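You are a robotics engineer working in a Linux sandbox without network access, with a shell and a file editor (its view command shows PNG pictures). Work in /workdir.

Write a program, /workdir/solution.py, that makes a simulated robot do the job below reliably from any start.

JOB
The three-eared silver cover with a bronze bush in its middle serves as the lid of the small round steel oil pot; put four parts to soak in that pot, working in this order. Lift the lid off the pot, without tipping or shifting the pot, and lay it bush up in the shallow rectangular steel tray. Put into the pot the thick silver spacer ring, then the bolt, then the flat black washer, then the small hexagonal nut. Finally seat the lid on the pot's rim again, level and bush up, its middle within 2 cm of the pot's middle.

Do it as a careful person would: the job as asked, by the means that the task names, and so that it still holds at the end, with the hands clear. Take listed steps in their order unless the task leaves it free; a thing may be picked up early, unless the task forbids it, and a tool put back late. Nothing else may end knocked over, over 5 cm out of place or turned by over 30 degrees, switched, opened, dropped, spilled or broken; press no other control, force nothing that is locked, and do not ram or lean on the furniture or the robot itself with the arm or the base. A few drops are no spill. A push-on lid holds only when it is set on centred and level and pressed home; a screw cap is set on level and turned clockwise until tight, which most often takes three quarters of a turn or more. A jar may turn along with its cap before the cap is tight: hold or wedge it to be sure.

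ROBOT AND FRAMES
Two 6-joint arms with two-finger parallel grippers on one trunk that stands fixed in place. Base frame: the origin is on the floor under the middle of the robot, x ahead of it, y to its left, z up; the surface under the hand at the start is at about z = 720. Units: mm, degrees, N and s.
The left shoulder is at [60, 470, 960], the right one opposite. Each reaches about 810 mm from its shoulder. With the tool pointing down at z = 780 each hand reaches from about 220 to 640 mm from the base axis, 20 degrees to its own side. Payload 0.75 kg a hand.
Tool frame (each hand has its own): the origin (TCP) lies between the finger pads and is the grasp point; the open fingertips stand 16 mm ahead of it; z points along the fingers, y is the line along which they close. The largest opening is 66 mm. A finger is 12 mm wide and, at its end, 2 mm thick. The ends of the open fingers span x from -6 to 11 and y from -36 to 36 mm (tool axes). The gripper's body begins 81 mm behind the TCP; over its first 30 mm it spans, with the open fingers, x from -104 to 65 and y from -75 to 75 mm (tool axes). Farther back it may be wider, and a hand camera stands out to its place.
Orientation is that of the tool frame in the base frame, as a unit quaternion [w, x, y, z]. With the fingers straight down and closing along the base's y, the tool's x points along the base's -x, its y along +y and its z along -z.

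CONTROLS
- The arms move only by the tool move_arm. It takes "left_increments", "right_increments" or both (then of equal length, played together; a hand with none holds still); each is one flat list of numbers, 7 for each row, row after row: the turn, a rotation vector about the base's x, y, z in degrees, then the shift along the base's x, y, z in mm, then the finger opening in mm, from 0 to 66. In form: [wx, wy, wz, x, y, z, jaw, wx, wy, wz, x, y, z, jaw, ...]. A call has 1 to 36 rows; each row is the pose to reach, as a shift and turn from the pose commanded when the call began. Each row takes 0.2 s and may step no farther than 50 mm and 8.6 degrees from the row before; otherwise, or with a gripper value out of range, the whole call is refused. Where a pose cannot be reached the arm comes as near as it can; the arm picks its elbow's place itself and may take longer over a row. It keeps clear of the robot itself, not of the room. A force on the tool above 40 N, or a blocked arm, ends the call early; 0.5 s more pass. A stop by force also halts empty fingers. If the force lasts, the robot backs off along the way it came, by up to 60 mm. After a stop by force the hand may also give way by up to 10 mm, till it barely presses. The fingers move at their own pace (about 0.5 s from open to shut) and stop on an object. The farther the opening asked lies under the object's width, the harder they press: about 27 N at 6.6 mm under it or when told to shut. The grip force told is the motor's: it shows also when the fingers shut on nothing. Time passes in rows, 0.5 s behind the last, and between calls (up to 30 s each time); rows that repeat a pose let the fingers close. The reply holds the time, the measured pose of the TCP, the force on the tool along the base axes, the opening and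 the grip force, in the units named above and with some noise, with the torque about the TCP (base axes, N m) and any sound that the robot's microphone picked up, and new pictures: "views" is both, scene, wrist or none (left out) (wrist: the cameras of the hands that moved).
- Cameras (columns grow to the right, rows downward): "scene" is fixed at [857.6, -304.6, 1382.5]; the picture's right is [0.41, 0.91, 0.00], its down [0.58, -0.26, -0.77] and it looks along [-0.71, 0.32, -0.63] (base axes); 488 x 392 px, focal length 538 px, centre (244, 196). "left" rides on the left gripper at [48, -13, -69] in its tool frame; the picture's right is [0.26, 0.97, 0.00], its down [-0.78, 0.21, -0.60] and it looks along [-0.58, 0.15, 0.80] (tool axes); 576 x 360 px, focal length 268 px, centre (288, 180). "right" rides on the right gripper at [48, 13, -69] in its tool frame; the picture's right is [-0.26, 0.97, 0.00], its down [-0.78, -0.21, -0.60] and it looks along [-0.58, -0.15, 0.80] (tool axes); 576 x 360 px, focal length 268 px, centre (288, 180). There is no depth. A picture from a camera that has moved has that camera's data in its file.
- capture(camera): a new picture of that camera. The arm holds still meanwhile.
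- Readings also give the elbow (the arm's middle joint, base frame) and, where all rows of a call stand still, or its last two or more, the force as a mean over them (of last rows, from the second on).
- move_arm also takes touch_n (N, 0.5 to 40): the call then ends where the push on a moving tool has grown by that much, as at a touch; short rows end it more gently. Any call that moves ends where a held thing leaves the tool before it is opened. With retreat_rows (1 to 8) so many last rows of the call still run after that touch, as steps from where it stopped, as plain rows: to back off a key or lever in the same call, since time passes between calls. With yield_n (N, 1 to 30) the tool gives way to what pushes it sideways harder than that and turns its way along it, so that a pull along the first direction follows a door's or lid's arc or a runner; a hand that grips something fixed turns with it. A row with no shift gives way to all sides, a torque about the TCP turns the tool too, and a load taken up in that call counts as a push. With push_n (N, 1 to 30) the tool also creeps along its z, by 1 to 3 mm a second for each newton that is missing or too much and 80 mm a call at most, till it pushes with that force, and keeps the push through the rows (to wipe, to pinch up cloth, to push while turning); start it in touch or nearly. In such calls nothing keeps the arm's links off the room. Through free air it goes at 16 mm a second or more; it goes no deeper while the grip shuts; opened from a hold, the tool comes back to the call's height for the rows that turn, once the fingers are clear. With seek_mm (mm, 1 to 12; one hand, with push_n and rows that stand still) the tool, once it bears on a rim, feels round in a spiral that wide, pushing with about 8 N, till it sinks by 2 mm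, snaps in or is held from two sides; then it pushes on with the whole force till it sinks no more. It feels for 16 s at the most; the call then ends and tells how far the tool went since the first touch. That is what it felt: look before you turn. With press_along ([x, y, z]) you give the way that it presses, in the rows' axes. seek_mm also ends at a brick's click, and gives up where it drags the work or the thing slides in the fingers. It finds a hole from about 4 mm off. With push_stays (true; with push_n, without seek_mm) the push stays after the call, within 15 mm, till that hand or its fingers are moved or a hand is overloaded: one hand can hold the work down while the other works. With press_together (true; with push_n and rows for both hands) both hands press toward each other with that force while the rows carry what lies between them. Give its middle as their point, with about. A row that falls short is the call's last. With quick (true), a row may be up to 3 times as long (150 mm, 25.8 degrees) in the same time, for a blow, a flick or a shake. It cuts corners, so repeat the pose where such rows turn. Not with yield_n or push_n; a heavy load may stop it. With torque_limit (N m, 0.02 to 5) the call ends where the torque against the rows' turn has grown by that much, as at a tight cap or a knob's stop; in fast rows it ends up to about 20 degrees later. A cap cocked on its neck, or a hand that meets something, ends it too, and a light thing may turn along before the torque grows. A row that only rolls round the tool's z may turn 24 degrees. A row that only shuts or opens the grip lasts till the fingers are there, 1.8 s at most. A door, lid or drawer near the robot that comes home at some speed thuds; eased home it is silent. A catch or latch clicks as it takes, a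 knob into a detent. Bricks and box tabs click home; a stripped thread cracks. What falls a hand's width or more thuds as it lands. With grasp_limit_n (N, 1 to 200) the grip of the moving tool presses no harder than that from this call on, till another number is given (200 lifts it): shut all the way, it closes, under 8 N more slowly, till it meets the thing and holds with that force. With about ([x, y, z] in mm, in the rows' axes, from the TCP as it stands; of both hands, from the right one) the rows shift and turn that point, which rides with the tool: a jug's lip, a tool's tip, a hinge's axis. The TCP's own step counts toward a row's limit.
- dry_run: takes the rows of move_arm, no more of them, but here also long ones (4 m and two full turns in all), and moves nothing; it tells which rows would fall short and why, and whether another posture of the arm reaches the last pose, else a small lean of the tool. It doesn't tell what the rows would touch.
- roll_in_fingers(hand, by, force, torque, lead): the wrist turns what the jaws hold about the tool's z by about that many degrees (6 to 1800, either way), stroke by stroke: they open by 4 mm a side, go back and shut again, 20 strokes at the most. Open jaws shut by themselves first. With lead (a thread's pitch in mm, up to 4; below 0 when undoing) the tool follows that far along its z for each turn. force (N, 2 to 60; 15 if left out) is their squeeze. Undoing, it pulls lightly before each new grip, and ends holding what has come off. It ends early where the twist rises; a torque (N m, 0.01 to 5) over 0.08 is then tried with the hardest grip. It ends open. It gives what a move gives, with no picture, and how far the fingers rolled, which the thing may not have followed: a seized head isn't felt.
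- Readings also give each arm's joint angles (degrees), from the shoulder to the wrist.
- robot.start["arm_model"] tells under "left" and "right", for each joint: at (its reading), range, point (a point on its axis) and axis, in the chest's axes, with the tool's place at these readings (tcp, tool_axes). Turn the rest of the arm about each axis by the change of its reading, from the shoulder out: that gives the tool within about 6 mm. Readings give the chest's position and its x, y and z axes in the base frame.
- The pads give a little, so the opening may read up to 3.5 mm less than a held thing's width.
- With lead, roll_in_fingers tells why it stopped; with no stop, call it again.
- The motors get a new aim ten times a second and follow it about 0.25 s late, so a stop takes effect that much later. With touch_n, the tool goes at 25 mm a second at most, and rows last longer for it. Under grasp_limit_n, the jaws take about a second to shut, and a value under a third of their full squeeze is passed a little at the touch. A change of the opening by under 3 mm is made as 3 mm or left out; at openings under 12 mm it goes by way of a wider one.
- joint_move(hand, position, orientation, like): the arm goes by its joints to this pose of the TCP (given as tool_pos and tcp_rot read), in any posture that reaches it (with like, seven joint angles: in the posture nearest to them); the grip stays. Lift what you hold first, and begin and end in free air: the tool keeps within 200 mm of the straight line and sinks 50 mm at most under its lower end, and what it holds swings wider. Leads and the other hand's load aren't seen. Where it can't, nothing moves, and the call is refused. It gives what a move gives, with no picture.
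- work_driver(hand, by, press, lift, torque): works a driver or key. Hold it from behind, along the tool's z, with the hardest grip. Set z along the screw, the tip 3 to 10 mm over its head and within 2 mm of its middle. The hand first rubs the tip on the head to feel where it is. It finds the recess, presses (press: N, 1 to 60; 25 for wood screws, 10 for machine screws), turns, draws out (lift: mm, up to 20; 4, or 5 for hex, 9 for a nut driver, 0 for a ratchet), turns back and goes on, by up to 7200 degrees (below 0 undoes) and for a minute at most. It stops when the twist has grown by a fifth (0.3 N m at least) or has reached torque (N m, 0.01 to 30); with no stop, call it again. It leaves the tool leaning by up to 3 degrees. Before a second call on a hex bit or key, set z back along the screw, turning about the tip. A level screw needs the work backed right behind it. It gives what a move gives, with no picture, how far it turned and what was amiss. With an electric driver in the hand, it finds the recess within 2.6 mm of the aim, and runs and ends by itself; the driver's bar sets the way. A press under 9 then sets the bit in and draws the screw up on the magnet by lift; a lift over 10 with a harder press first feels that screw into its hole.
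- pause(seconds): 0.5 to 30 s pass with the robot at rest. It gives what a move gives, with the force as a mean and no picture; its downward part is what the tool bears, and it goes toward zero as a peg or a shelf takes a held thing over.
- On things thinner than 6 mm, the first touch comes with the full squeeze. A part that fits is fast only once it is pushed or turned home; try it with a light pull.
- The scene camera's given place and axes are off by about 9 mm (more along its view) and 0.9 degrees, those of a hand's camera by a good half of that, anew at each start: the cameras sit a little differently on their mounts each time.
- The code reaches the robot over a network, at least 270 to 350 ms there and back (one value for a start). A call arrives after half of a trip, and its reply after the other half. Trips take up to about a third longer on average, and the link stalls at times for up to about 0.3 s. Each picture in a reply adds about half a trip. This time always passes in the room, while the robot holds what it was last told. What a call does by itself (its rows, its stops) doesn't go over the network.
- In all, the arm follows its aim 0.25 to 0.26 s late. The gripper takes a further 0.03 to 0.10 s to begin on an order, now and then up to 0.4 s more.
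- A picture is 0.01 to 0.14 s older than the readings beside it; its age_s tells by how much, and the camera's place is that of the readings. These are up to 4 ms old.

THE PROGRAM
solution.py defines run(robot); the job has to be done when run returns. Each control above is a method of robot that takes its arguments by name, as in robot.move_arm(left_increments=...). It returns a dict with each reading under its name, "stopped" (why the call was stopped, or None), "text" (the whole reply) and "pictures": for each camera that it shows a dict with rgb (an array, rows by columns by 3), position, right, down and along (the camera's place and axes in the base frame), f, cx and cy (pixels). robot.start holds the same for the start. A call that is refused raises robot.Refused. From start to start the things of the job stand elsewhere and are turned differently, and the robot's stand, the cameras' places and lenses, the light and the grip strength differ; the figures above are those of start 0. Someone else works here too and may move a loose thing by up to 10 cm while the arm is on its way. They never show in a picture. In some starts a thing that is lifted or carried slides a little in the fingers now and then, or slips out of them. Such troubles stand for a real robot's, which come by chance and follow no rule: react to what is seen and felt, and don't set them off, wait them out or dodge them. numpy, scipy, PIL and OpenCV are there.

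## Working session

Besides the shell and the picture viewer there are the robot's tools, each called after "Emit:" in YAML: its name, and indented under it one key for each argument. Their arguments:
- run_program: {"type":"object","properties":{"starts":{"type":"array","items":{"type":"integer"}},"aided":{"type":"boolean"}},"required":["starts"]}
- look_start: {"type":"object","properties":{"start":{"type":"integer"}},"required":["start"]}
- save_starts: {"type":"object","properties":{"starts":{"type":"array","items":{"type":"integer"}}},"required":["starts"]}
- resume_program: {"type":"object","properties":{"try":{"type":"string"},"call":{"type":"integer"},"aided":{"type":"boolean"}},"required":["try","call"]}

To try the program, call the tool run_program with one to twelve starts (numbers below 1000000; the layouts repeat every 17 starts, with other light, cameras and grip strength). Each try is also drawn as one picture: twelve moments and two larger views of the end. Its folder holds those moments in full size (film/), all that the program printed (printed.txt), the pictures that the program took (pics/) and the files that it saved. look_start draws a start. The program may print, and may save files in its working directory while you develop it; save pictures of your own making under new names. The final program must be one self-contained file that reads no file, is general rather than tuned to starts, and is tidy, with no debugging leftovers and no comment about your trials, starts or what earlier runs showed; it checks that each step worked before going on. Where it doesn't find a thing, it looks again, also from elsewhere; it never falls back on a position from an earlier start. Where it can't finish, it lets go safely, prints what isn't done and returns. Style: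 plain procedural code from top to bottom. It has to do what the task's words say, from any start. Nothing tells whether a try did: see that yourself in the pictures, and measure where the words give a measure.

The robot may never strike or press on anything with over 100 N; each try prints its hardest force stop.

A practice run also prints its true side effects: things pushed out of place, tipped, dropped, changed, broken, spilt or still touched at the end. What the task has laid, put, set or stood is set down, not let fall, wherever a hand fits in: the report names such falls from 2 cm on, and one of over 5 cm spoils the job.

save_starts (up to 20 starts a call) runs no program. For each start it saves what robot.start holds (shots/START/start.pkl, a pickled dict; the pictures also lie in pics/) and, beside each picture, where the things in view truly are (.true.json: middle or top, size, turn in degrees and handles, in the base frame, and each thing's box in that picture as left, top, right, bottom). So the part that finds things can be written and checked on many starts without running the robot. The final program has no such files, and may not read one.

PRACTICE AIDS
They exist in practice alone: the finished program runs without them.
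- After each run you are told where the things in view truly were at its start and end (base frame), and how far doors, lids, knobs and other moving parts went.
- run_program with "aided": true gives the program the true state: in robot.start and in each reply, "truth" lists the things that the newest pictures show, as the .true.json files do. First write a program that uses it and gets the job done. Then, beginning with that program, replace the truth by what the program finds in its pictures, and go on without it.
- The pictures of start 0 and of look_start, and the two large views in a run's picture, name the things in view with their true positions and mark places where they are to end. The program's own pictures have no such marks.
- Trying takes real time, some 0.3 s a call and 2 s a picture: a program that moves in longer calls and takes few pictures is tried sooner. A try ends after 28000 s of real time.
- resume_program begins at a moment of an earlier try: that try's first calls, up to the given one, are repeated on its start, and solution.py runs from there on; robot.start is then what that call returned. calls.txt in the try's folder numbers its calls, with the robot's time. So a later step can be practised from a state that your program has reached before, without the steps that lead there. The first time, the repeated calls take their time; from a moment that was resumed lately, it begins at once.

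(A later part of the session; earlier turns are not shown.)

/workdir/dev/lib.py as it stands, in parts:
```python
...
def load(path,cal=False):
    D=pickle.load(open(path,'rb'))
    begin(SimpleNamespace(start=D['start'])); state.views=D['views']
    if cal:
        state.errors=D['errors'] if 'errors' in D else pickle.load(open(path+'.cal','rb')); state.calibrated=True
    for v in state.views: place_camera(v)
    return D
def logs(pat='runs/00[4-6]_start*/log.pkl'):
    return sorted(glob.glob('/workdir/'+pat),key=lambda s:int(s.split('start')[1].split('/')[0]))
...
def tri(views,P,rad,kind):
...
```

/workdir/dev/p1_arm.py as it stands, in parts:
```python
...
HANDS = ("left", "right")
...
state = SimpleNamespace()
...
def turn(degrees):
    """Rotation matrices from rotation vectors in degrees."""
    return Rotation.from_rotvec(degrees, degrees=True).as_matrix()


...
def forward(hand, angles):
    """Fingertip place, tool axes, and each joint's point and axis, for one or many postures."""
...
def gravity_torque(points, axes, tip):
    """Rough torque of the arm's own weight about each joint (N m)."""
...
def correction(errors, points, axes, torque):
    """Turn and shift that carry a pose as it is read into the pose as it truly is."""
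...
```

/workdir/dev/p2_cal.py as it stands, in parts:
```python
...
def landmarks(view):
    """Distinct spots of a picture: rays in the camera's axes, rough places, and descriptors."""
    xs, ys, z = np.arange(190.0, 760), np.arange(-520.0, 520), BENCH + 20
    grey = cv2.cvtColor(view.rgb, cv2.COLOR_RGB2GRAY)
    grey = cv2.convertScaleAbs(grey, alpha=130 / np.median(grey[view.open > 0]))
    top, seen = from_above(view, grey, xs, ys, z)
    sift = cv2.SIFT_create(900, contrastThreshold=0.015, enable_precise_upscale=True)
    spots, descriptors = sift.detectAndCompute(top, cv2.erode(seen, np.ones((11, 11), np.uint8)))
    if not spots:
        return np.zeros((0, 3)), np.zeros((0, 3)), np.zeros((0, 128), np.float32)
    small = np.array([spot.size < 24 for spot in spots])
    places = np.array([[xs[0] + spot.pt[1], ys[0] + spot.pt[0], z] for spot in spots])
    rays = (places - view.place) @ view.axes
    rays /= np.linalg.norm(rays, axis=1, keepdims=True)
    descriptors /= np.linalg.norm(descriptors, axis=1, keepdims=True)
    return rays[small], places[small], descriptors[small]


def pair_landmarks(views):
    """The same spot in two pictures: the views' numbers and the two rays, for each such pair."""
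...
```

View /workdir/m.png

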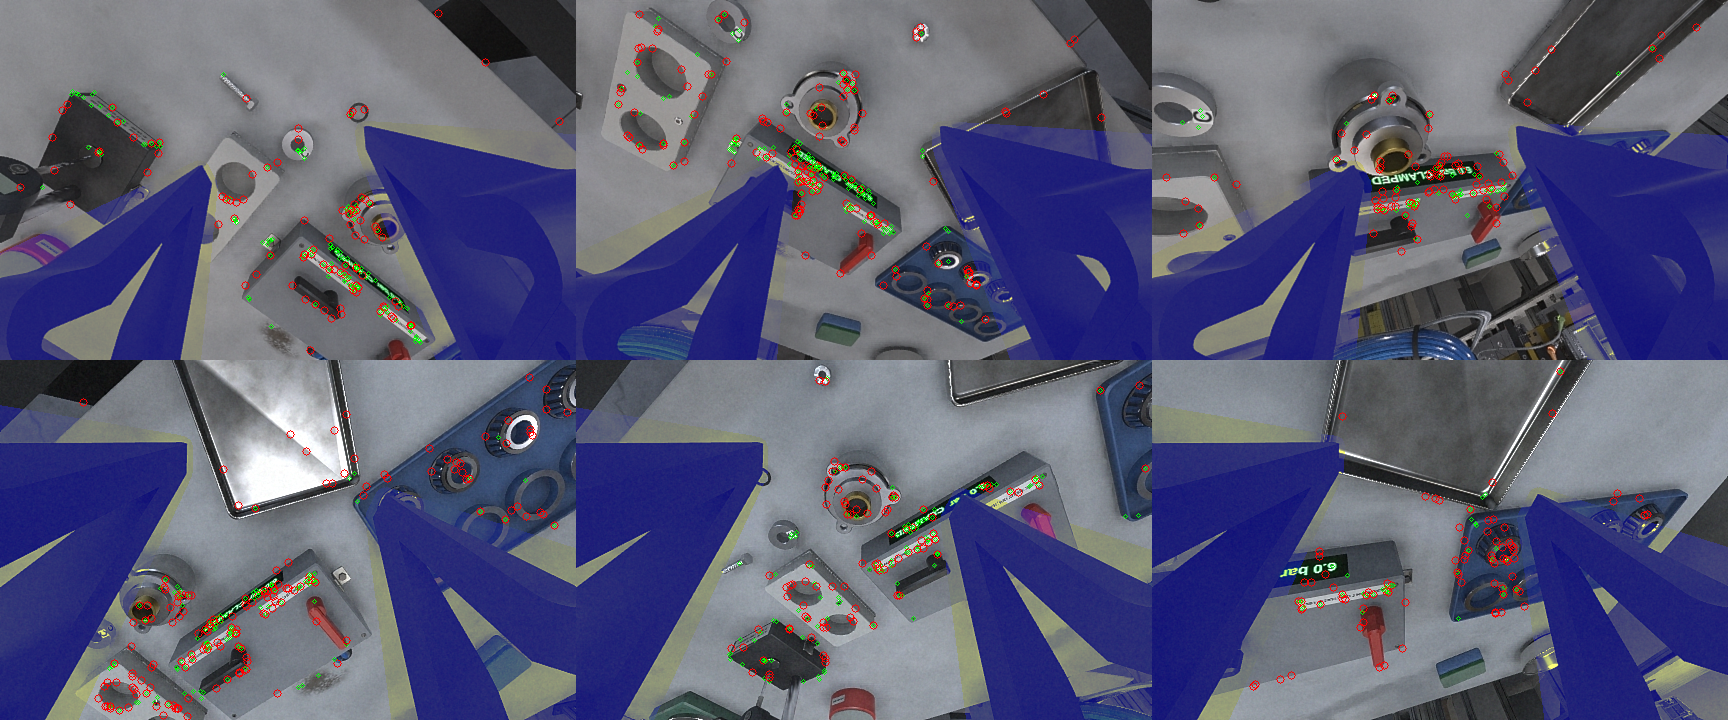

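```bash
cd /workdir; python3 - <<'E'
s=open('dev/p2_cal.py').read()
s=s.replace('''    spots, descriptors = sift.detectAndCompute(top, cv2.erode(seen, np.ones((11, 11), np.uint8)))
    if not spots:
        return np.zeros((0, 3)), np.zeros((0, 3)), np.zeros((0, 128), np.float32)
    small = np.array([spot.size < 24 for spot in spots])
''','''    spots = sift.detect(top, cv2.erode(seen, np.ones((11, 11), np.uint8)))
    spots = list({spot.pt: spot for spot in spots if spot.size < 20}.values())
    if not spots:
        return np.zeros((0, 3)), np.zeros((0, 3)), np.zeros((0, 128), np.float32)
    for spot in spots:
        spot.angle = 0
    spots, descriptors = sift.compute(top, spots)
''').replace("return rays[small], places[small], descriptors[small]","return rays, places, descriptors").replace("SIFT_create(900,","SIFT_create(1500,")
open('dev/p2_cal.py','w').write(s)
E
cat > dev/t3.py <<'E'
exec(open('/workdir/dev/lib.py').read())
for f in logs():
    D=load(f,True)
    V=[v for v in state.views if v.tag=='survey']
    pairs=pair_landmarks(V); first,second=pairs[:,:2].T.astype(int)
    G=[]
    for hand in HANDS:
        own=[i for i,v in enumerate(V) if v.hand==hand]
        tip,_,points,axes=forward(hand,[V[i].angles for i in own])
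        G.append((own,points,axes,gravity_torque(points,axes,tip),np.array([V[i].read_place for i in own]),np.array([V[i].read_axes for i in own]),np.array([V[i].angles for i in own])))
    def cams(E):
        places,frames=np.zeros((len(V),3)),np.zeros((len(V),3,3))
        for e,(own,points,axes,torque,rp,ra,ang) in zip(E.reshape(2,-1),G):
            rot,shift=correction(e,points,axes,torque)
            u=points[:,2]-points[:,1];w=points[:,4]-points[:,2]
            places[own]=np.einsum("nij,nj->ni",rot,rp+ra@e[8:11])+shift+e[14:17]+u/306*e[17]+w/300*e[18]
            frames[own]=rot@ra@turn(e[11:14])
            Q=turn(np.r_[e[19:21],0]); places[own]=(places[own]-points[0,1])@Q.T+points[0,1]; frames[own]=Q@frames[own]
        return places,frames
    def misses(E):
        places,frames=cams(E)
        fs=E.reshape(2,-1)[(np.arange(20)<10).astype(int),21]/268
        ra=pairs[:,2:5].copy();ra[:,2]*=1+fs[first];rb=pairs[:,5:8].copy();rb[:,2]*=1+fs[second]
        a=np.einsum("nij,nj->ni",frames[first],ra);b=np.einsum("nij,nj->ni",frames[second],rb);B=places[second]-places[first]
        n,n2=np.cross(B,a),np.cross(B,b)
        return 268.4*(n*b).sum(1)/np.sqrt((n**2+n2**2).sum(1))
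    T=D['truth']; print(f[14:-8],len(pairs))
    z=1e-3
    for name,ex in (('base',[z]*8),('shift',[4,4,4]+[z]*5),('links',[z,z,z,3,3,z,z,z]),('tilt',[z]*5+[1,1,z]),('f',[z]*7+[3])):
        sp=np.tile([2.5,1.0,1.5,4,2,2.5,0.05,0.1,4,4,8,0.5,0.5,0.5]+ex,2)
        E=np.concatenate([np.r_[state.errors[h],np.zeros(8)] for h in HANDS])
        for sc in np.geomspace(2,.5,10):
            m=misses(E); w=sc/(sc**2+m**2)/1.5
            J=np.stack([(misses(E+1e-4*s)-m)/1e-4 for s in np.eye(len(E))],1)
            E=E-np.linalg.lstsq(np.vstack([J*w[:,None],np.diag(1/sp)]),np.r_[m*w,E/sp],rcond=None)[0]
        m=misses(E); pl,fr=cams(E)
        for v,a,b in zip(V,pl,fr): v.place,v.axes=a,b
        k=np.array(ex)>z
        print('  ',name,'%.2f %.0f'%((abs(m)<1).mean(),(m**2/(m**2+.25)).sum()),E.reshape(2,-1)[:,14:][:,k].ravel(),'bush',tri(V,np.r_[T['bronze bush']['centre'][:2],801.],(10,14),'gold'))
E
python3 dev/t3.py
```

```text
004_start0 2593
   base 0.61 1361 [] bush [-2.12 -3.09 -3.43]
   shift 0.61 1331 [-0.22  3.26 -0.69  0.22 -3.26  0.69] bush [-1.79 -3.37 -5.05]
   links 0.61 1331 [-1.74 -2.1  -1.9  -2.26] bush [-4.22 -3.36 -3.54]
   tilt 0.61 1358 [ 0.38  0.23  0.02 -0.23] bush [-1.67 -2.34 -4.17]
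   f 0.61 1359 [ 0.36 -1.17] bush [-2.16 -3.16 -3.52]
005_start1 2947
   base 0.63 1452 [] bush [-5.72  0.6  -1.47]
   shift 0.63 1452 [ 0.06  0.18 -0.4  -0.06 -0.18  0.4 ] bush [-5.7   0.6  -1.66]
   links 0.63 1451 [-0.07 -0.29  0.04 -0.04] bush [-5.76  0.78 -1.51]
   tilt 0.63 1449 [-0.05 -0.08  0.17  0.08] bush [-5.81  0.78 -1.52]
   f 0.63 1452 [-0.02  0.16] bush [-5.77  0.65 -1.23]
005_start2 2559
   base 0.66 1208 [] bush [ 3.4   2.64 -4.11]
   shift 0.66 1205 [-0.35 -0.14 -1.56  0.35  0.14  1.56] bush [ 3.47  3.01 -4.3 ]
   links 0.66 1206 [-0.08  0.19  0.94 -0.33] bush [ 3.51  2.76 -3.73]
   tilt 0.66 1205 [ 0.3  -0.    0.26  0.  ] bush [ 3.43  3.72 -4.5 ]
   f 0.66 1206 [-0.2   0.86] bush [ 3.32  2.69 -4.36]
005_start3 3673
   base 0.64 1811 [] bush [ 4.51 -2.25 -3.37]
   shift 0.64 1807 [ 0.1  -1.1   0.75 -0.1   1.1  -0.75] bush [ 4.39 -2.31 -2.31]
   links 0.64 1807 [0.98 0.29 1.02 0.57] bush [ 5.14 -2.06 -2.31]
   tilt 0.64 1809 [-0.21 -0.16 -0.09  0.16] bush [ 4.37 -2.8  -3.57]
   f 0.64 1812 [ 0.43 -0.75] bush [ 4.52 -2.22 -3.22]
005_start4 2907
   base 0.63 1442 [] bush [ 4.41 -2.17 -2.48]
   shift 0.63 1441 [-0.01  0.07  0.52  0.01 -0.07 -0.52] bush [ 4.41 -2.17 -2.48]
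   links 0.63 1442 [-0.11  0.22  0.   -0.15] bush [ 4.41 -2.31 -2.51]
   tilt 0.63 1437 [ 0.11  0.24 -0.08 -0.24] bush [ 4.72 -2.22 -2.25]
   f 0.63 1442 [ 0.42 -0.29] bush [ 4.45 -2.16 -2.65]
005_start5 2157
   base 0.65 1034 [] bush [-1.38 -0.78  0.94]
   shift 0.65 1033 [ 0.16  0.97  0.25 -0.16 -0.97 -0.25] bush [-1.39 -1.04  0.3 ]
   links 0.66 1031 [-0.9  -0.32 -1.25 -0.16] bush [-1.94 -0.89 -0.2 ]
   tilt 0.65 1033 [-0.18  0.1   0.08 -0.11] bush [-1.54 -0.77  0.98]
   f 0.65 1033 [ 0.76 -0.95] bush [-1.38 -0.72  1.29]
005_start6 3393
   base 0.64 1634 [] bush [2.95 0.04 1.38]
   shift 0.64 1626 [-0.13  0.42 -2.31  0.13 -0.42  2.31] bush [3.03 0.48 0.81]
   links 0.64 1628 [-1.31 -0.6   0.9  -0.03] bush [2.78 1.01 0.95]
   tilt 0.64 1621 [ 0.23 -0.25  0.17  0.25] bush [2.94 0.77 1.13]
   f 0.64 1634 [-0.22 -0.05] bush [2.99 0.06 1.22]
005_start7 1850
   base 0.66 893 [] bush [ 2.43 -1.58 -1.31]
   shift 0.66 892 [ 0.21  0.51 -0.8  -0.21 -0.51  0.8 ] bush [ 2.28 -1.53 -1.38]
   links 0.66 889 [-1.36 -0.06  0.31  0.16] bush [ 2.16 -0.74 -1.86]
   tilt 0.66 888 [ 0.37 -0.08 -0.15  0.08] bush [ 2.6  -1.11 -1.44]
   f 0.66 890 [1.17 0.46] bush [ 2.03 -1.53 -1.03]
005_start8 3013
   base 0.65 1488 [] bush [ 4.72 -0.51 -0.8 ]
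   shift 0.65 1487 [-0.38  0.71 -1.11  0.38 -0.71  1.11] bush [ 4.56  0.01 -1.35]
   links 0.65 1486 [-0.66 -0.7   0.02 -0.22] bush [ 4.15  0.01 -0.68]
   tilt 0.65 1485 [ 0.1   0.13  0.37 -0.13] bush [ 4.47  0.25 -0.8 ]
   f 0.65 1486 [ 0.73 -1.59] bush [ 4.58 -0.78 -1.29]
```

```bash
cd /workdir && ls -la . dev runs && cat dev/p1_arm.py
```

```text
.:
total 12084
drwxr-xr-x  7 agent agent    4096 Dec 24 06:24 .
drwxr-xr-x 22 root  root     4096 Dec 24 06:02 ..
drwxr-xr-x  2 agent agent    4096 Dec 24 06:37 dev
-rw-r--r--  1 agent agent 1896348 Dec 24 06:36 m.png
-rw-r--r--  1 agent agent 2544448 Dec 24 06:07 m_left.png
-rw-r--r--  1 agent agent  905399 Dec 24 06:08 m_lid.png
-rw-r--r--  1 agent agent 2307519 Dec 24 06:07 m_right.png
-rw-r--r--  1 agent agent 2493500 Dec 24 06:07 m_scene0.png
-rw-r--r--  1 agent agent 2166715 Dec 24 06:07 m_scene1.png
drwxr-xr-x  2 agent agent    4096 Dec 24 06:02 pics
drwxr-xr-x 13 agent agent    4096 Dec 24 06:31 runs
drwxr-xr-x 19 agent agent    4096 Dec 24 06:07 shots
-rw-r--r--  1 agent agent   11741 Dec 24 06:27 solution.py
drwxr-xr-x  3 agent agent    4096 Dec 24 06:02 start0
-rw-r--r--  1 agent agent    1009 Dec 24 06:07 summ.py

dev:
total 88
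drwxr-xr-x 2 agent agent 4096 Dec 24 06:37 .
drwxr-xr-x 7 agent agent 4096 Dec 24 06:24 ..
-rw-r--r-- 1 agent agent 3171 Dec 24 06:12 ba.py
-rw-r--r-- 1 agent agent 2890 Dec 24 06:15 ba2.py
-rw-r--r-- 1 agent agent 3051 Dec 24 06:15 ba3.py
-rw-r--r-- 1 agent agent 1754 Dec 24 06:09 base0.py
-rw-r--r-- 1 agent agent  945 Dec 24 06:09 e1.py
-rw-r--r-- 1 agent agent 1454 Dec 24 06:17 e2.py
-rw-r--r-- 1 agent agent 2667 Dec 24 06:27 e3.py
-rw-r--r-- 1 agent agent 1615 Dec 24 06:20 fg.py
-rw-r--r-- 1 agent agent  969 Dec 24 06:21 lag.py
-rw-r--r-- 1 agent agent 1493 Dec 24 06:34 lib.py
-rw-r--r-- 1 agent agent 9177 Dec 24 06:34 p1_arm.py
-rw-r--r-- 1 agent agent 6085 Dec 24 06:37 p2_cal.py
-rw-r--r-- 1 agent agent 1000 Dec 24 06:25 plat.py
-rw-r--r-- 1 agent agent 1875 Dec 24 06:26 sv.py
-rw-r--r-- 1 agent agent 1091 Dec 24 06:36 t2.py
-rw-r--r-- 1 agent agent 2463 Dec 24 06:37 t3.py
-rw-r--r-- 1 agent agent  568 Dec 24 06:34 t_cal.py

runs:
total 52
drwxr-xr-x 13 agent agent 4096 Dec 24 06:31 .
drwxr-xr-x  7 agent agent 4096 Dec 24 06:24 ..
drwxr-xr-x  4 agent agent 4096 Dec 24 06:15 002_start0
drwxr-xr-x  4 agent agent 4096 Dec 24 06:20 003_start0
drwxr-xr-x  4 agent agent 4096 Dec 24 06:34 004_start0
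drwxr-xr-x  4 agent agent 4096 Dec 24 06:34 005_start1
drwxr-xr-x  4 agent agent 4096 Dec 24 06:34 005_start2
drwxr-xr-x  4 agent agent 4096 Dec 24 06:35 005_start3
drwxr-xr-x  4 agent agent 4096 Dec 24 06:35 005_start4
drwxr-xr-x  4 agent agent 4096 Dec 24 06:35 005_start5
drwxr-xr-x  4 agent agent 4096 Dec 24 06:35 005_start6
drwxr-xr-x  4 agent agent 4096 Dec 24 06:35 005_start7
drwxr-xr-x  4 agent agent 4096 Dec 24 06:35 005_start8
from types import SimpleNamespace

import cv2
import numpy as np
from scipy.spatial.distance import cdist
from scipy.spatial.transform import Rotation

HANDS = ("left", "right")
JOINTS = [0, 1, 3, 4, 5, 6]     # the readings list a seventh joint that never moves
TIP = np.array([3.5, 0.0, 15.5])    # middle of the fingertips' ends, tool frame
OPEN = 66.0
BENCH = 720.0

state = SimpleNamespace()


# ---------------------------------------------------------------- kinematics

def turn(degrees):
    """Rotation matrices from rotation vectors in degrees."""
    return Rotation.from_rotvec(degrees, degrees=True).as_matrix()


def turn_between(start, end):
    return Rotation.from_matrix(end @ start.T).as_rotvec(degrees=True)


def tool_axes(yaw, tilt=0.0, lean=0.0):
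    """Fingers down, camera facing yaw; tilt swings the tips forward, lean to the left."""
    return turn([0, 0, yaw]) @ turn([0, -tilt, 0]) @ turn([lean, 0, 0]) @ np.diag([-1.0, 1, -1])


def forward(hand, angles):
    """Fingertip place, tool axes, and each joint's point and axis, for one or many postures."""
    arm = state.arms[hand]
    angles = np.asarray(angles, float)
    rot = np.broadcast_to(np.eye(3), angles.shape[:-1] + (3, 3))
    shift = np.zeros(angles.shape[:-1] + (3,))
    points, axes = [], []
    for j in range(6):
        point = rot @ arm.points[j] + shift
        points.append(point)
        axes.append(rot @ arm.axes[j])
        rot = rot @ turn((angles[..., j, None] - arm.at[j]) * arm.axes[j])
        shift = point - rot @ arm.points[j]
    return rot @ arm.tip + shift, rot @ arm.tool, np.stack(points, -2), np.stack(axes, -2)


def inverse(hand, tips, axes):
    """Postures (elbow up, wrist unflipped) for many poses, and which of them were reached."""
    tips, axes = np.atleast_2d(tips), np.reshape(axes, (-1, 3, 3))
    arm = state.arms[hand]
    side = arm.axes[0][2]
    out = tips - 215 * axes[:, :, 2] - arm.points[1]
    bearing = np.degrees(np.arctan2(out[:, 1], out[:, 0]))
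    facing = np.degrees(np.arctan2(-axes[:, 0, 1], axes[:, 1, 1])) * -1
    angles = np.tile([0.0, 20, 90, 0, 70, 0], (len(tips), 1))
    angles[:, 0] = side * bearing
    angles[:, 5] = side * wrap(bearing + facing)
    for _ in range(20):
        at, rot, points, pivots = forward(hand, angles)
        twist = Rotation.from_matrix(axes @ rot.transpose(0, 2, 1)).as_rotvec()
        error = np.hstack([tips - at, 200 * twist])
        if np.abs(error).max() < 0.02:
            break
        jac = np.concatenate([np.cross(pivots, at[:, None] - points), 200 * pivots], 2)
        normal = jac @ jac.transpose(0, 2, 1) + 50 * np.eye(6)
        step = np.degrees(np.linalg.solve(normal, jac @ error[..., None])[..., 0])
        angles += step * np.minimum(1, 25 / np.abs(step).max(1, keepdims=True).clip(1e-9))
    return angles, np.abs(error).max(1) < 0.5


def wrap(degrees):
    return (degrees + 180) % 360 - 180


def comfortable(hand, tips, axes):
    """Which poses the arm reaches with room left in every joint."""
    angles, reached = inverse(hand, tips, axes)
    low, high = [-170, -95, 22, -75, 12, -160], [170, 66, 165, 75, 118, 160]
    return reached & np.all((angles > low) & (angles < high), 1)


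def gravity_torque(points, axes, tip):
    """Rough torque of the arm's own weight about each joint (N m)."""
    ends = np.concatenate([points[..., 1:, :], tip[..., None, :]], -2)
    middles = (ends[..., :-1, :] + ends[..., 1:, :]) / 2
    weights = np.triu(np.tile([7.8, 3.4, 3.9, 1.2, 7.8], (6, 1)), -1)
    levers = (middles[..., None, :, :] - points[..., None, :]) / 1000
    return np.einsum("jk,...jki,...ji->...j", weights, np.cross(levers, [0, 0, -1]), axes)


def correction(errors, points, axes, torque):
    """Turn and shift that carry a pose as it is read into the pose as it truly is."""
    offsets = errors[:6] + torque * np.array([0, errors[6], errors[7], 0, 0, 0])
    rot = np.broadcast_to(np.eye(3), points.shape[:-2] + (3, 3))
    shift = np.zeros(points.shape[:-2] + (3,))
    for j in range(5, -1, -1):
        step = turn(axes[..., j, :] * offsets[..., j, None])
        pivot = points[..., j, :]
        shift = pivot + np.einsum("...ij,...j->...i", step, shift - pivot)
        rot = step @ rot
    return rot, shift


def correction_at(hand, angles):
    tip, _, points, axes = forward(hand, angles)
    return correction(state.errors[hand], points, axes, gravity_torque(points, axes, tip))


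def read_pose(hand):
    """TCP and tool axes as the motors tell them."""
    w, x, y, z = state.reply[hand + "_tcp_rot"]
    return np.array(state.reply[hand + "_tool_pos"], float), Rotation.from_quat([x, y, z, w]).as_matrix()


def read_angles(hand):
    return np.array(state.reply[hand + "_joint angles"], float)[JOINTS]


def true_pose(hand):
    """Fingertip place and tool axes after calibration."""
    tcp, axes = read_pose(hand)
    rot, shift = correction_at(hand, read_angles(hand))
    return rot @ (tcp + axes @ TIP) + shift, rot @ axes


def as_read(hand, tips, axes):
    """The TCP poses that the motors must show for the fingertips to be truly there."""
    angles, _ = inverse(hand, tips, axes)
    rot, shift = correction_at(hand, angles - state.errors[hand][:6])
    back = rot.transpose(0, 2, 1)
    axes = back @ axes
    return np.einsum("nij,nj->ni", back, tips - shift) - axes @ TIP, axes


# -------------------------------------------------------------------- motion

def begin(robot):
    start = robot.start
    state.robot, state.reply = robot, start
    chest, chest_axes = np.array(start["chest position"]), np.array(start["chest axes"])
    state.arms = {}
    for hand in HANDS:
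        model = start["arm_model"][hand]
        axes = np.array(model["axis"])[JOINTS] @ chest_axes
        tool = Rotation.from_matrix((np.array(model["tool_axes"]) @ chest_axes).T).as_matrix()
        state.arms[hand] = SimpleNamespace(
            at=np.array(model["at"])[JOINTS], tool=tool,
            points=np.array(model["point"])[JOINTS] @ chest_axes + chest,
            axes=axes / np.linalg.norm(axes, axis=1, keepdims=True),
            tip=np.array(model["tcp"]) @ chest_axes + chest + tool @ TIP)
    state.errors = {hand: np.zeros(14) for hand in HANDS}
    state.command = {hand: read_pose(hand) for hand in HANDS}
    state.aim = {hand: np.r_[true_pose(hand)[0], 0, 0, 0] for hand in HANDS}
    state.jaw = {hand: OPEN for hand in HANDS}
    state.views, state.calibrated = [], False


def rows_for(hand, tcps, axes):
    tcp, rot = state.command[hand]
    return [float(value) for place, frame in zip(tcps, axes)
            for value in (*turn_between(rot, frame), *(place - tcp), state.jaw[hand])]


def send(hand, tcps, axes, **options):
    """One call of move_arm; False if the arm was stopped or fell short."""
    rows = {hand + "_increments": rows_for(hand, tcps, axes)}
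    state.reply = state.robot.move_arm(**rows, **options)
    whole = not state.reply["stopped"] and "as far as the arm can" not in state.reply["text"]
    state.command[hand] = (tcps[-1], axes[-1]) if whole else read_pose(hand)
    return whole


def way_to(hand, poses, step):
    """Read poses, one for each row, from the present aim through the given poses."""
    last, line = state.aim[hand], []
    for pose in poses:
        change = pose - last
        count = int(max(np.linalg.norm(change[:3]) / step, np.linalg.norm(change[3:]) / 6)) + 1
        line += [last + change * (i + 1) / count for i in range(count)]
        last = pose
    line = np.array(line)
    tcps, axes = as_read(hand, line[:, :3], np.array([tool_axes(*pose[3:]) for pose in line]))
    way, (tcp, rot) = [], state.command[hand]
    for place, frame in zip(tcps, axes):
        twist = turn_between(rot, frame)
        count = int(max(np.linalg.norm(place - tcp) / 48, np.linalg.norm(twist) / 8.3)) + 1
        way += [(tcp + (place - tcp) * i / count, turn(twist * i / count) @ rot) for i in range(1, count + 1)]
        tcp, rot = place, frame
    return way


def move(hand, *poses, jaw=None, step=35.0, rest=1):
    """Go through poses (fingertip x, y, z, then yaw, tilt, lean); False if that was cut short."""
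    poses = [np.array(pose, float) for pose in poses]
    if jaw is not None:
        state.jaw[hand] = float(jaw)
    way = way_to(hand, poses, step)
    way += [way[-1]] * rest
    state.aim[hand] = poses[-1]
    for i in range(0, len(way), 20):
        if not send(hand, *zip(*way[i:i + 20])):
            return False
    return True


def look(hand):
    """Take a picture with a hand's camera and keep it with the arm's posture."""
    picture = state.robot.capture(camera=hand)["pictures"][hand]
    frame = np.array([picture["right"], picture["down"], picture["along"]], float).T
    view = SimpleNamespace(
        hand=hand, rgb=np.ascontiguousarray(picture["rgb"]), f=picture["f"],
        centre=np.array([picture["cx"], picture["cy"]]) - 0.5,
        read_place=np.array(picture["position"], float), read_axes=Rotation.from_matrix(frame).as_matrix(),
        angles=read_angles(hand), read_tool=read_pose(hand), width=state.reply[hand + "_gripper_width"])
    place_camera(view)
    state.views.append(view)
    return view
```

```bash
cd /workdir && cat dev/p2_cal.py && cat dev/lib.py && cat dev/e3.py && cat dev/t_cal.py && cat summ.py
```

```text
# ------------------------------------------------------------------- cameras

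# a finger's corners when the jaws are shut, tool frame
FINGER = np.array([[8, 0, 15.5], [-1, 0, 15.5], [8, 1.5, 15.5], [-1, 1.5, 15.5], [19.5, 25, -30], [-21, 25, -30],
                   [29, 29, -46], [30, 29, -55], [-30, 29, -55], [30, 3, -55], [-30, 3, -55], [29, 3, -46]])


def place_camera(view):
    """Give a view its camera's calibrated place and axes."""
    errors = state.errors[view.hand]
    rot, shift = correction_at(view.hand, view.angles)
    view.place = rot @ (view.read_place + view.read_axes @ errors[8:11]) + shift
    view.axes = rot @ view.read_axes @ turn(errors[11:14])
    tcp, axes = view.read_tool
    view.tcp, view.tool = rot @ tcp + shift, rot @ axes
    view.open = np.ones(view.rgb.shape[:2], np.uint8)
    for side in (-1, 1):
        corners = (FINGER + [0, view.width / 2, 0]) * [1, side, 1]
        hide(view, view.tcp + corners @ view.tool.T, 16 if state.calibrated else 36)


def hide(view, corners, margin):
    """Mark the part of a picture that a convex body with these corners covers."""
    outline = cv2.convexHull(pixels(view, corners).clip(-9000, 9000).astype(np.int32))
    cv2.fillConvexPoly(view.open, outline, 0)
    cv2.polylines(view.open, [outline], True, 0, margin)


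def pixels(view, points):
    local = (points - view.place) @ view.axes
    return local[..., :2] / np.maximum(local[..., 2:], 2.0) * view.f + view.centre


def from_above(view, image, xs, ys, z):
    """An image of a view resampled on a level plane (rows along x), and where that is really seen."""
    grid = np.stack(np.meshgrid(xs, ys, [z], indexing="ij"), -1)[:, :, 0]
    where = pixels(view, grid).astype(np.float32)
    seen = cv2.remap(view.open, where, None, cv2.INTER_NEAREST)
    return cv2.remap(image, where, None, cv2.INTER_CUBIC, borderMode=cv2.BORDER_REPLICATE), seen


def landmarks(view):
    """Distinct spots of a picture: rays in the camera's axes, rough places, and descriptors."""
    xs, ys, z = np.arange(190.0, 760), np.arange(-520.0, 520), BENCH + 20
    grey = cv2.cvtColor(view.rgb, cv2.COLOR_RGB2GRAY)
    grey = cv2.convertScaleAbs(grey, alpha=130 / np.median(grey[view.open > 0]))
    top, seen = from_above(view, grey, xs, ys, z)
    sift = cv2.SIFT_create(1500, contrastThreshold=0.015, enable_precise_upscale=True)
    spots = sift.detect(top, cv2.erode(seen, np.ones((11, 11), np.uint8)))
    spots = list({spot.pt: spot for spot in spots if spot.size < 20}.values())
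    if not spots:
        return np.zeros((0, 3)), np.zeros((0, 3)), np.zeros((0, 128), np.float32)
    for spot in spots:
        spot.angle = 0
    spots, descriptors = sift.compute(top, spots)
    places = np.array([[xs[0] + spot.pt[1], ys[0] + spot.pt[0], z] for spot in spots])
    rays = (places - view.place) @ view.axes
    rays /= np.linalg.norm(rays, axis=1, keepdims=True)
    descriptors /= np.linalg.norm(descriptors, axis=1, keepdims=True)
    return rays, places, descriptors


def pair_landmarks(views):
    """The same spot in two pictures: the views' numbers and the two rays, for each such pair."""
    marks = [landmarks(view) for view in views]
    pairs = []
    for i, (rays, places, descriptors) in enumerate(marks):
        for j, (other_rays, other_places, other_descriptors) in enumerate(marks[:i]):
            if min(len(rays), len(other_rays)) < 2:
                continue
            unlike = np.sqrt(np.maximum(2 - 2 * descriptors @ other_descriptors.T, 0))
            unlike[cdist(places, other_places) > 90] = 2
            best, (first, second) = unlike.argmin(1), np.partition(unlike, 1, axis=1)[:, :2].T
            good = (first < 0.7 * np.minimum(second, 0.75)) & (unlike.argmin(0)[best] == np.arange(len(best)))
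            pairs += [(i, j, *rays[k], *other_rays[best[k]]) for k in np.flatnonzero(good)]
    return np.array(pairs).reshape(-1, 8)


def calibrate(views):
    """Fit joint offsets, sag and camera mounts so that rays to the same spot meet."""
    pairs = pair_landmarks(views)
    first, second = pairs[:, :2].T.astype(int)
    groups = []
    for hand in HANDS:
        own = [i for i, view in enumerate(views) if view.hand == hand]
        tip, _, points, axes = forward(hand, [views[i].angles for i in own])
        groups.append((own, points, axes, gravity_torque(points, axes, tip),
                       np.array([views[i].read_place for i in own]), np.array([views[i].read_axes for i in own])))
    spread = np.tile([2.5, 1.0, 1.5, 4, 2, 2.5, 0.05, 0.1, 4, 4, 4, 0.5, 0.5, 0.5], 2)

    def misses(errors):
        places, frames = np.zeros((len(views), 3)), np.zeros((len(views), 3, 3))
        for own_errors, (own, points, axes, torque, read_places, read_axes) in zip(errors.reshape(2, -1), groups):
            rot, shift = correction(own_errors, points, axes, torque)
            places[own] = np.einsum("nij,nj->ni", rot, read_places + read_axes @ own_errors[8:11]) + shift
            frames[own] = rot @ read_axes @ turn(own_errors[11:14])
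        ray = np.einsum("nij,nj->ni", frames[first], pairs[:, 2:5])
        other = np.einsum("nij,nj->ni", frames[second], pairs[:, 5:8])
        base = places[second] - places[first]
        normal, other_normal = np.cross(base, ray), np.cross(base, other)
        return views[0].f * (normal * other).sum(1) / np.sqrt((normal ** 2 + other_normal ** 2).sum(1))

    errors = np.concatenate([state.errors[hand] for hand in HANDS])
    for scale in np.geomspace(2 if state.calibrated else 20, 0.4, 16):
        miss = misses(errors)
        weight = 1 / np.sqrt(scale ** 2 + miss ** 2) / 2
        jac = np.stack([(misses(errors + 1e-4 * step) - miss) / 1e-4 for step in np.eye(len(errors))], 1)
        errors = errors - np.linalg.lstsq(np.vstack([jac * weight[:, None], np.diag(1 / spread)]),
                                          np.r_[miss * weight, errors / spread], rcond=None)[0]
    state.errors = dict(zip(HANDS, errors.reshape(2, -1)))
    state.calibrated = True
    for view in state.views:
        place_camera(view)
    return misses(errors)
import glob,pickle,sys,time,os
import numpy as np
np.set_printoptions(precision=2,suppress=True,linewidth=170)
exec(''.join(open(f).read() for f in sorted(glob.glob('/workdir/dev/p[0-9]_*.py'))))
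def load(path,cal=False):
    D=pickle.load(open(path,'rb'))
    begin(SimpleNamespace(start=D['start'])); state.views=D['views']
    if cal:
        state.errors=D['errors'] if 'errors' in D else pickle.load(open(path+'.cal','rb')); state.calibrated=True
    for v in state.views: place_camera(v)
    return D
def logs(pat='runs/00[4-6]_start*/log.pkl'):
    return sorted(glob.glob('/workdir/'+pat),key=lambda s:int(s.split('start')[1].split('/')[0]))
def ringpos(v,P,rad,kind):
    s=.25; a=np.arange(-32,32,s)
    t,seen=from_above(v,v.rgb,P[0]+a,P[1]+a,P[2]); t=t.astype(np.float32)
    if seen[60:-60,60:-60].min()==0: return None
    f=-t.mean(2) if kind=='dark' else (t[...,0]+t[...,1])/2-t[...,2]
    b=np.arange(-18,18.01,s); rr=np.hypot(*np.meshgrid(b,b))
    T=((rr>rad[0])&(rr<rad[1])).astype(np.float32)
    m=cv2.matchTemplate(f,T,cv2.TM_CCOEFF_NORMED); i,j=np.unravel_index(m.argmax(),m.shape)
    return P+[a[i]+18,a[j]+18,0] if m.max()>.6 else None
def tri(views,P,rad,kind):
    A=np.zeros((3,3));b=np.zeros(3);c=0
    for v in views:
        W=ringpos(v,P,rad,kind)
        if W is None: continue
        d=W-v.place;d/=np.linalg.norm(d)
        if d[2]>-.75: continue
        M=np.eye(3)-np.outer(d,d);A+=M;b+=M@v.place;c+=1
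    return np.linalg.solve(A,b)-P if c>2 else None

import pickle
SURVEY = [(300, -290, 950, -20, -15, 0), (290, -290, 970, 80, -20, 0), (360, -190, 980, 50, -20, 0),
          (280, -130, 970, 80, -25, 0), (440, -110, 930, 150, 0, 0), (330, -30, 970, 50, -5, 0),
          (330, -50, 880, 20, 20, 20), (340, -150, 860, 10, 0, -20), (430, -130, 930, -70, 0, 0),
          (320, -130, 980, 20, -25, 0)]
def park(h): move(h,(320,330*(1 if h=='left' else -1),980,0,0,0))
def run(robot):
    begin(robot)
    T={}
    def note(r):
        for t in r.get('truth',[]):
            if 'centre' in t: T[t['name']]=t
    note(robot.start)
    cap=robot.capture
    class R:
        def capture(s,**k):
            r=cap(**k); note(r); return r
        def __getattr__(s,n): return getattr(robot,n)
    state.robot=R()
    try:
        park('left')
        for h in ('right','left'):
            m=np.array([1,1,1,1,1,1]) if h=='right' else np.array([1,-1,1,-1,1,-1])
            for p in SURVEY:
                if not move(h,p*m,rest=2): print('short',h,p,state.reply['text'][-400:])
                look(h).tag='survey'
            park(h)
        for h,names in (('right',['bolt','black steel washer','steel spacer','nut','bearing end cover']),('left',['nut','bearing end cover'])):
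            for n in names:
                if n not in T: print('no',n); continue
                c=np.array(T[n]['centre']); top=T[n]['foot_top_z'][1]+(11 if 'cover' in n else 0)
                d=c-state.arms[h].points[1]; yaw=np.degrees(np.arctan2(d[1],d[0]))
                if c[0]<290: yaw=np.clip(yaw,-20,20)
                for tilt in range(0,40,3):
                    if all(comfortable(h,[c[0],c[1],z],tool_axes(yaw,tilt))[0] for z in (top+45,860)): break
                else: continue
                hi=(c[0],c[1],870,yaw,tilt,0)
                ok=move(h,hi,(c[0],c[1],max(top+50,790),yaw,tilt,0),rest=2)
                if not ok: print('short',h,n,state.reply['text'][-400:])
                look(h).tag=n
                move(h,hi)
            park(h)
        if abs(robot.start['left_tool_pos'][0]-347.7)<.2:
            h='right'
            for z in (721,740,760):
              for yaw,tilt,lean in ((0,0,0),(30,0,0),(60,0,0),(90,0,0),(135,0,0),(170,0,0),(60,0,15),(60,-15,0),(60,-10,15)):
                tc,ax=as_read(h,np.array([[330,-226,880],[330,-226,z]]+[[x,-226,z] for x in range(300,170,-4)]),np.array([tool_axes(yaw,tilt,lean)]*35))
                r=robot.dry_run(right_increments=rows_for(h,tc,ax))
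                print(z,yaw,tilt,lean,r['text'][:330].replace('\n',' '))
            print(r.keys())
    finally:
        pickle.dump(dict(start=robot.start,views=state.views,truth=T),open('log.pkl','wb'))
exec(open('/workdir/dev/lib.py').read())
for f in logs():
    D=load(f); t=time.time()
    V=[v for v in state.views if v.tag=='survey']
    m=calibrate(V); e1=dict(state.errors); m=calibrate(V)
    pickle.dump(state.errors,open(f+'.cal','wb'))
    print(f[14:-8],len(m),np.percentile(abs(m),[50,80]),'t %.0f'%(time.time()-t))
    for h in HANDS: print('  ',h[0],state.errors[h])
    T=D['truth']
    print('   washer',tri(V,np.r_[T['black steel washer']['centre'][:2],722.5],(9.3,12.5),'dark'),'bush',tri(V,np.r_[T['bronze bush']['centre'][:2],801.],(10,14),'gold'))
import json,pickle,sys,os
names=['bearing end cover','assembly oil pot','steel drip tray','steel spacer','bolt','black steel washer','nut','bronze bush']
for s in sorted(map(int,os.listdir('shots'))):
    T={}
    for c in ['scene','left','right']:
        for t in json.load(open(f'shots/{s}/pics/000_{c}.true.json'))['things']:
            if 'centre' in t:
                T.setdefault(t['name'],t); 
                if 'box' in t: T[t['name']].setdefault('seen',[]).append(c[0])
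    st=pickle.load(open(f'shots/{s}/start.pkl','rb'))
    print(s,st['left_tool_pos'],st['right_tool_pos'],st['chest position'],st['chest axes'][0], st['pictures']['scene']['position'],st['pictures']['scene']['along'],st['pictures']['scene']['f'],st['pictures']['left']['f'],st['pictures']['right']['f'])
    for n in names:
        t=T.get(n)
        print('   ',n,None if t is None else (t['centre'],t.get('size'),t.get('yaw'),t.get('seen')))
    print('    others',[(n,t['centre']) for n,t in T.items() if n not in names])
```

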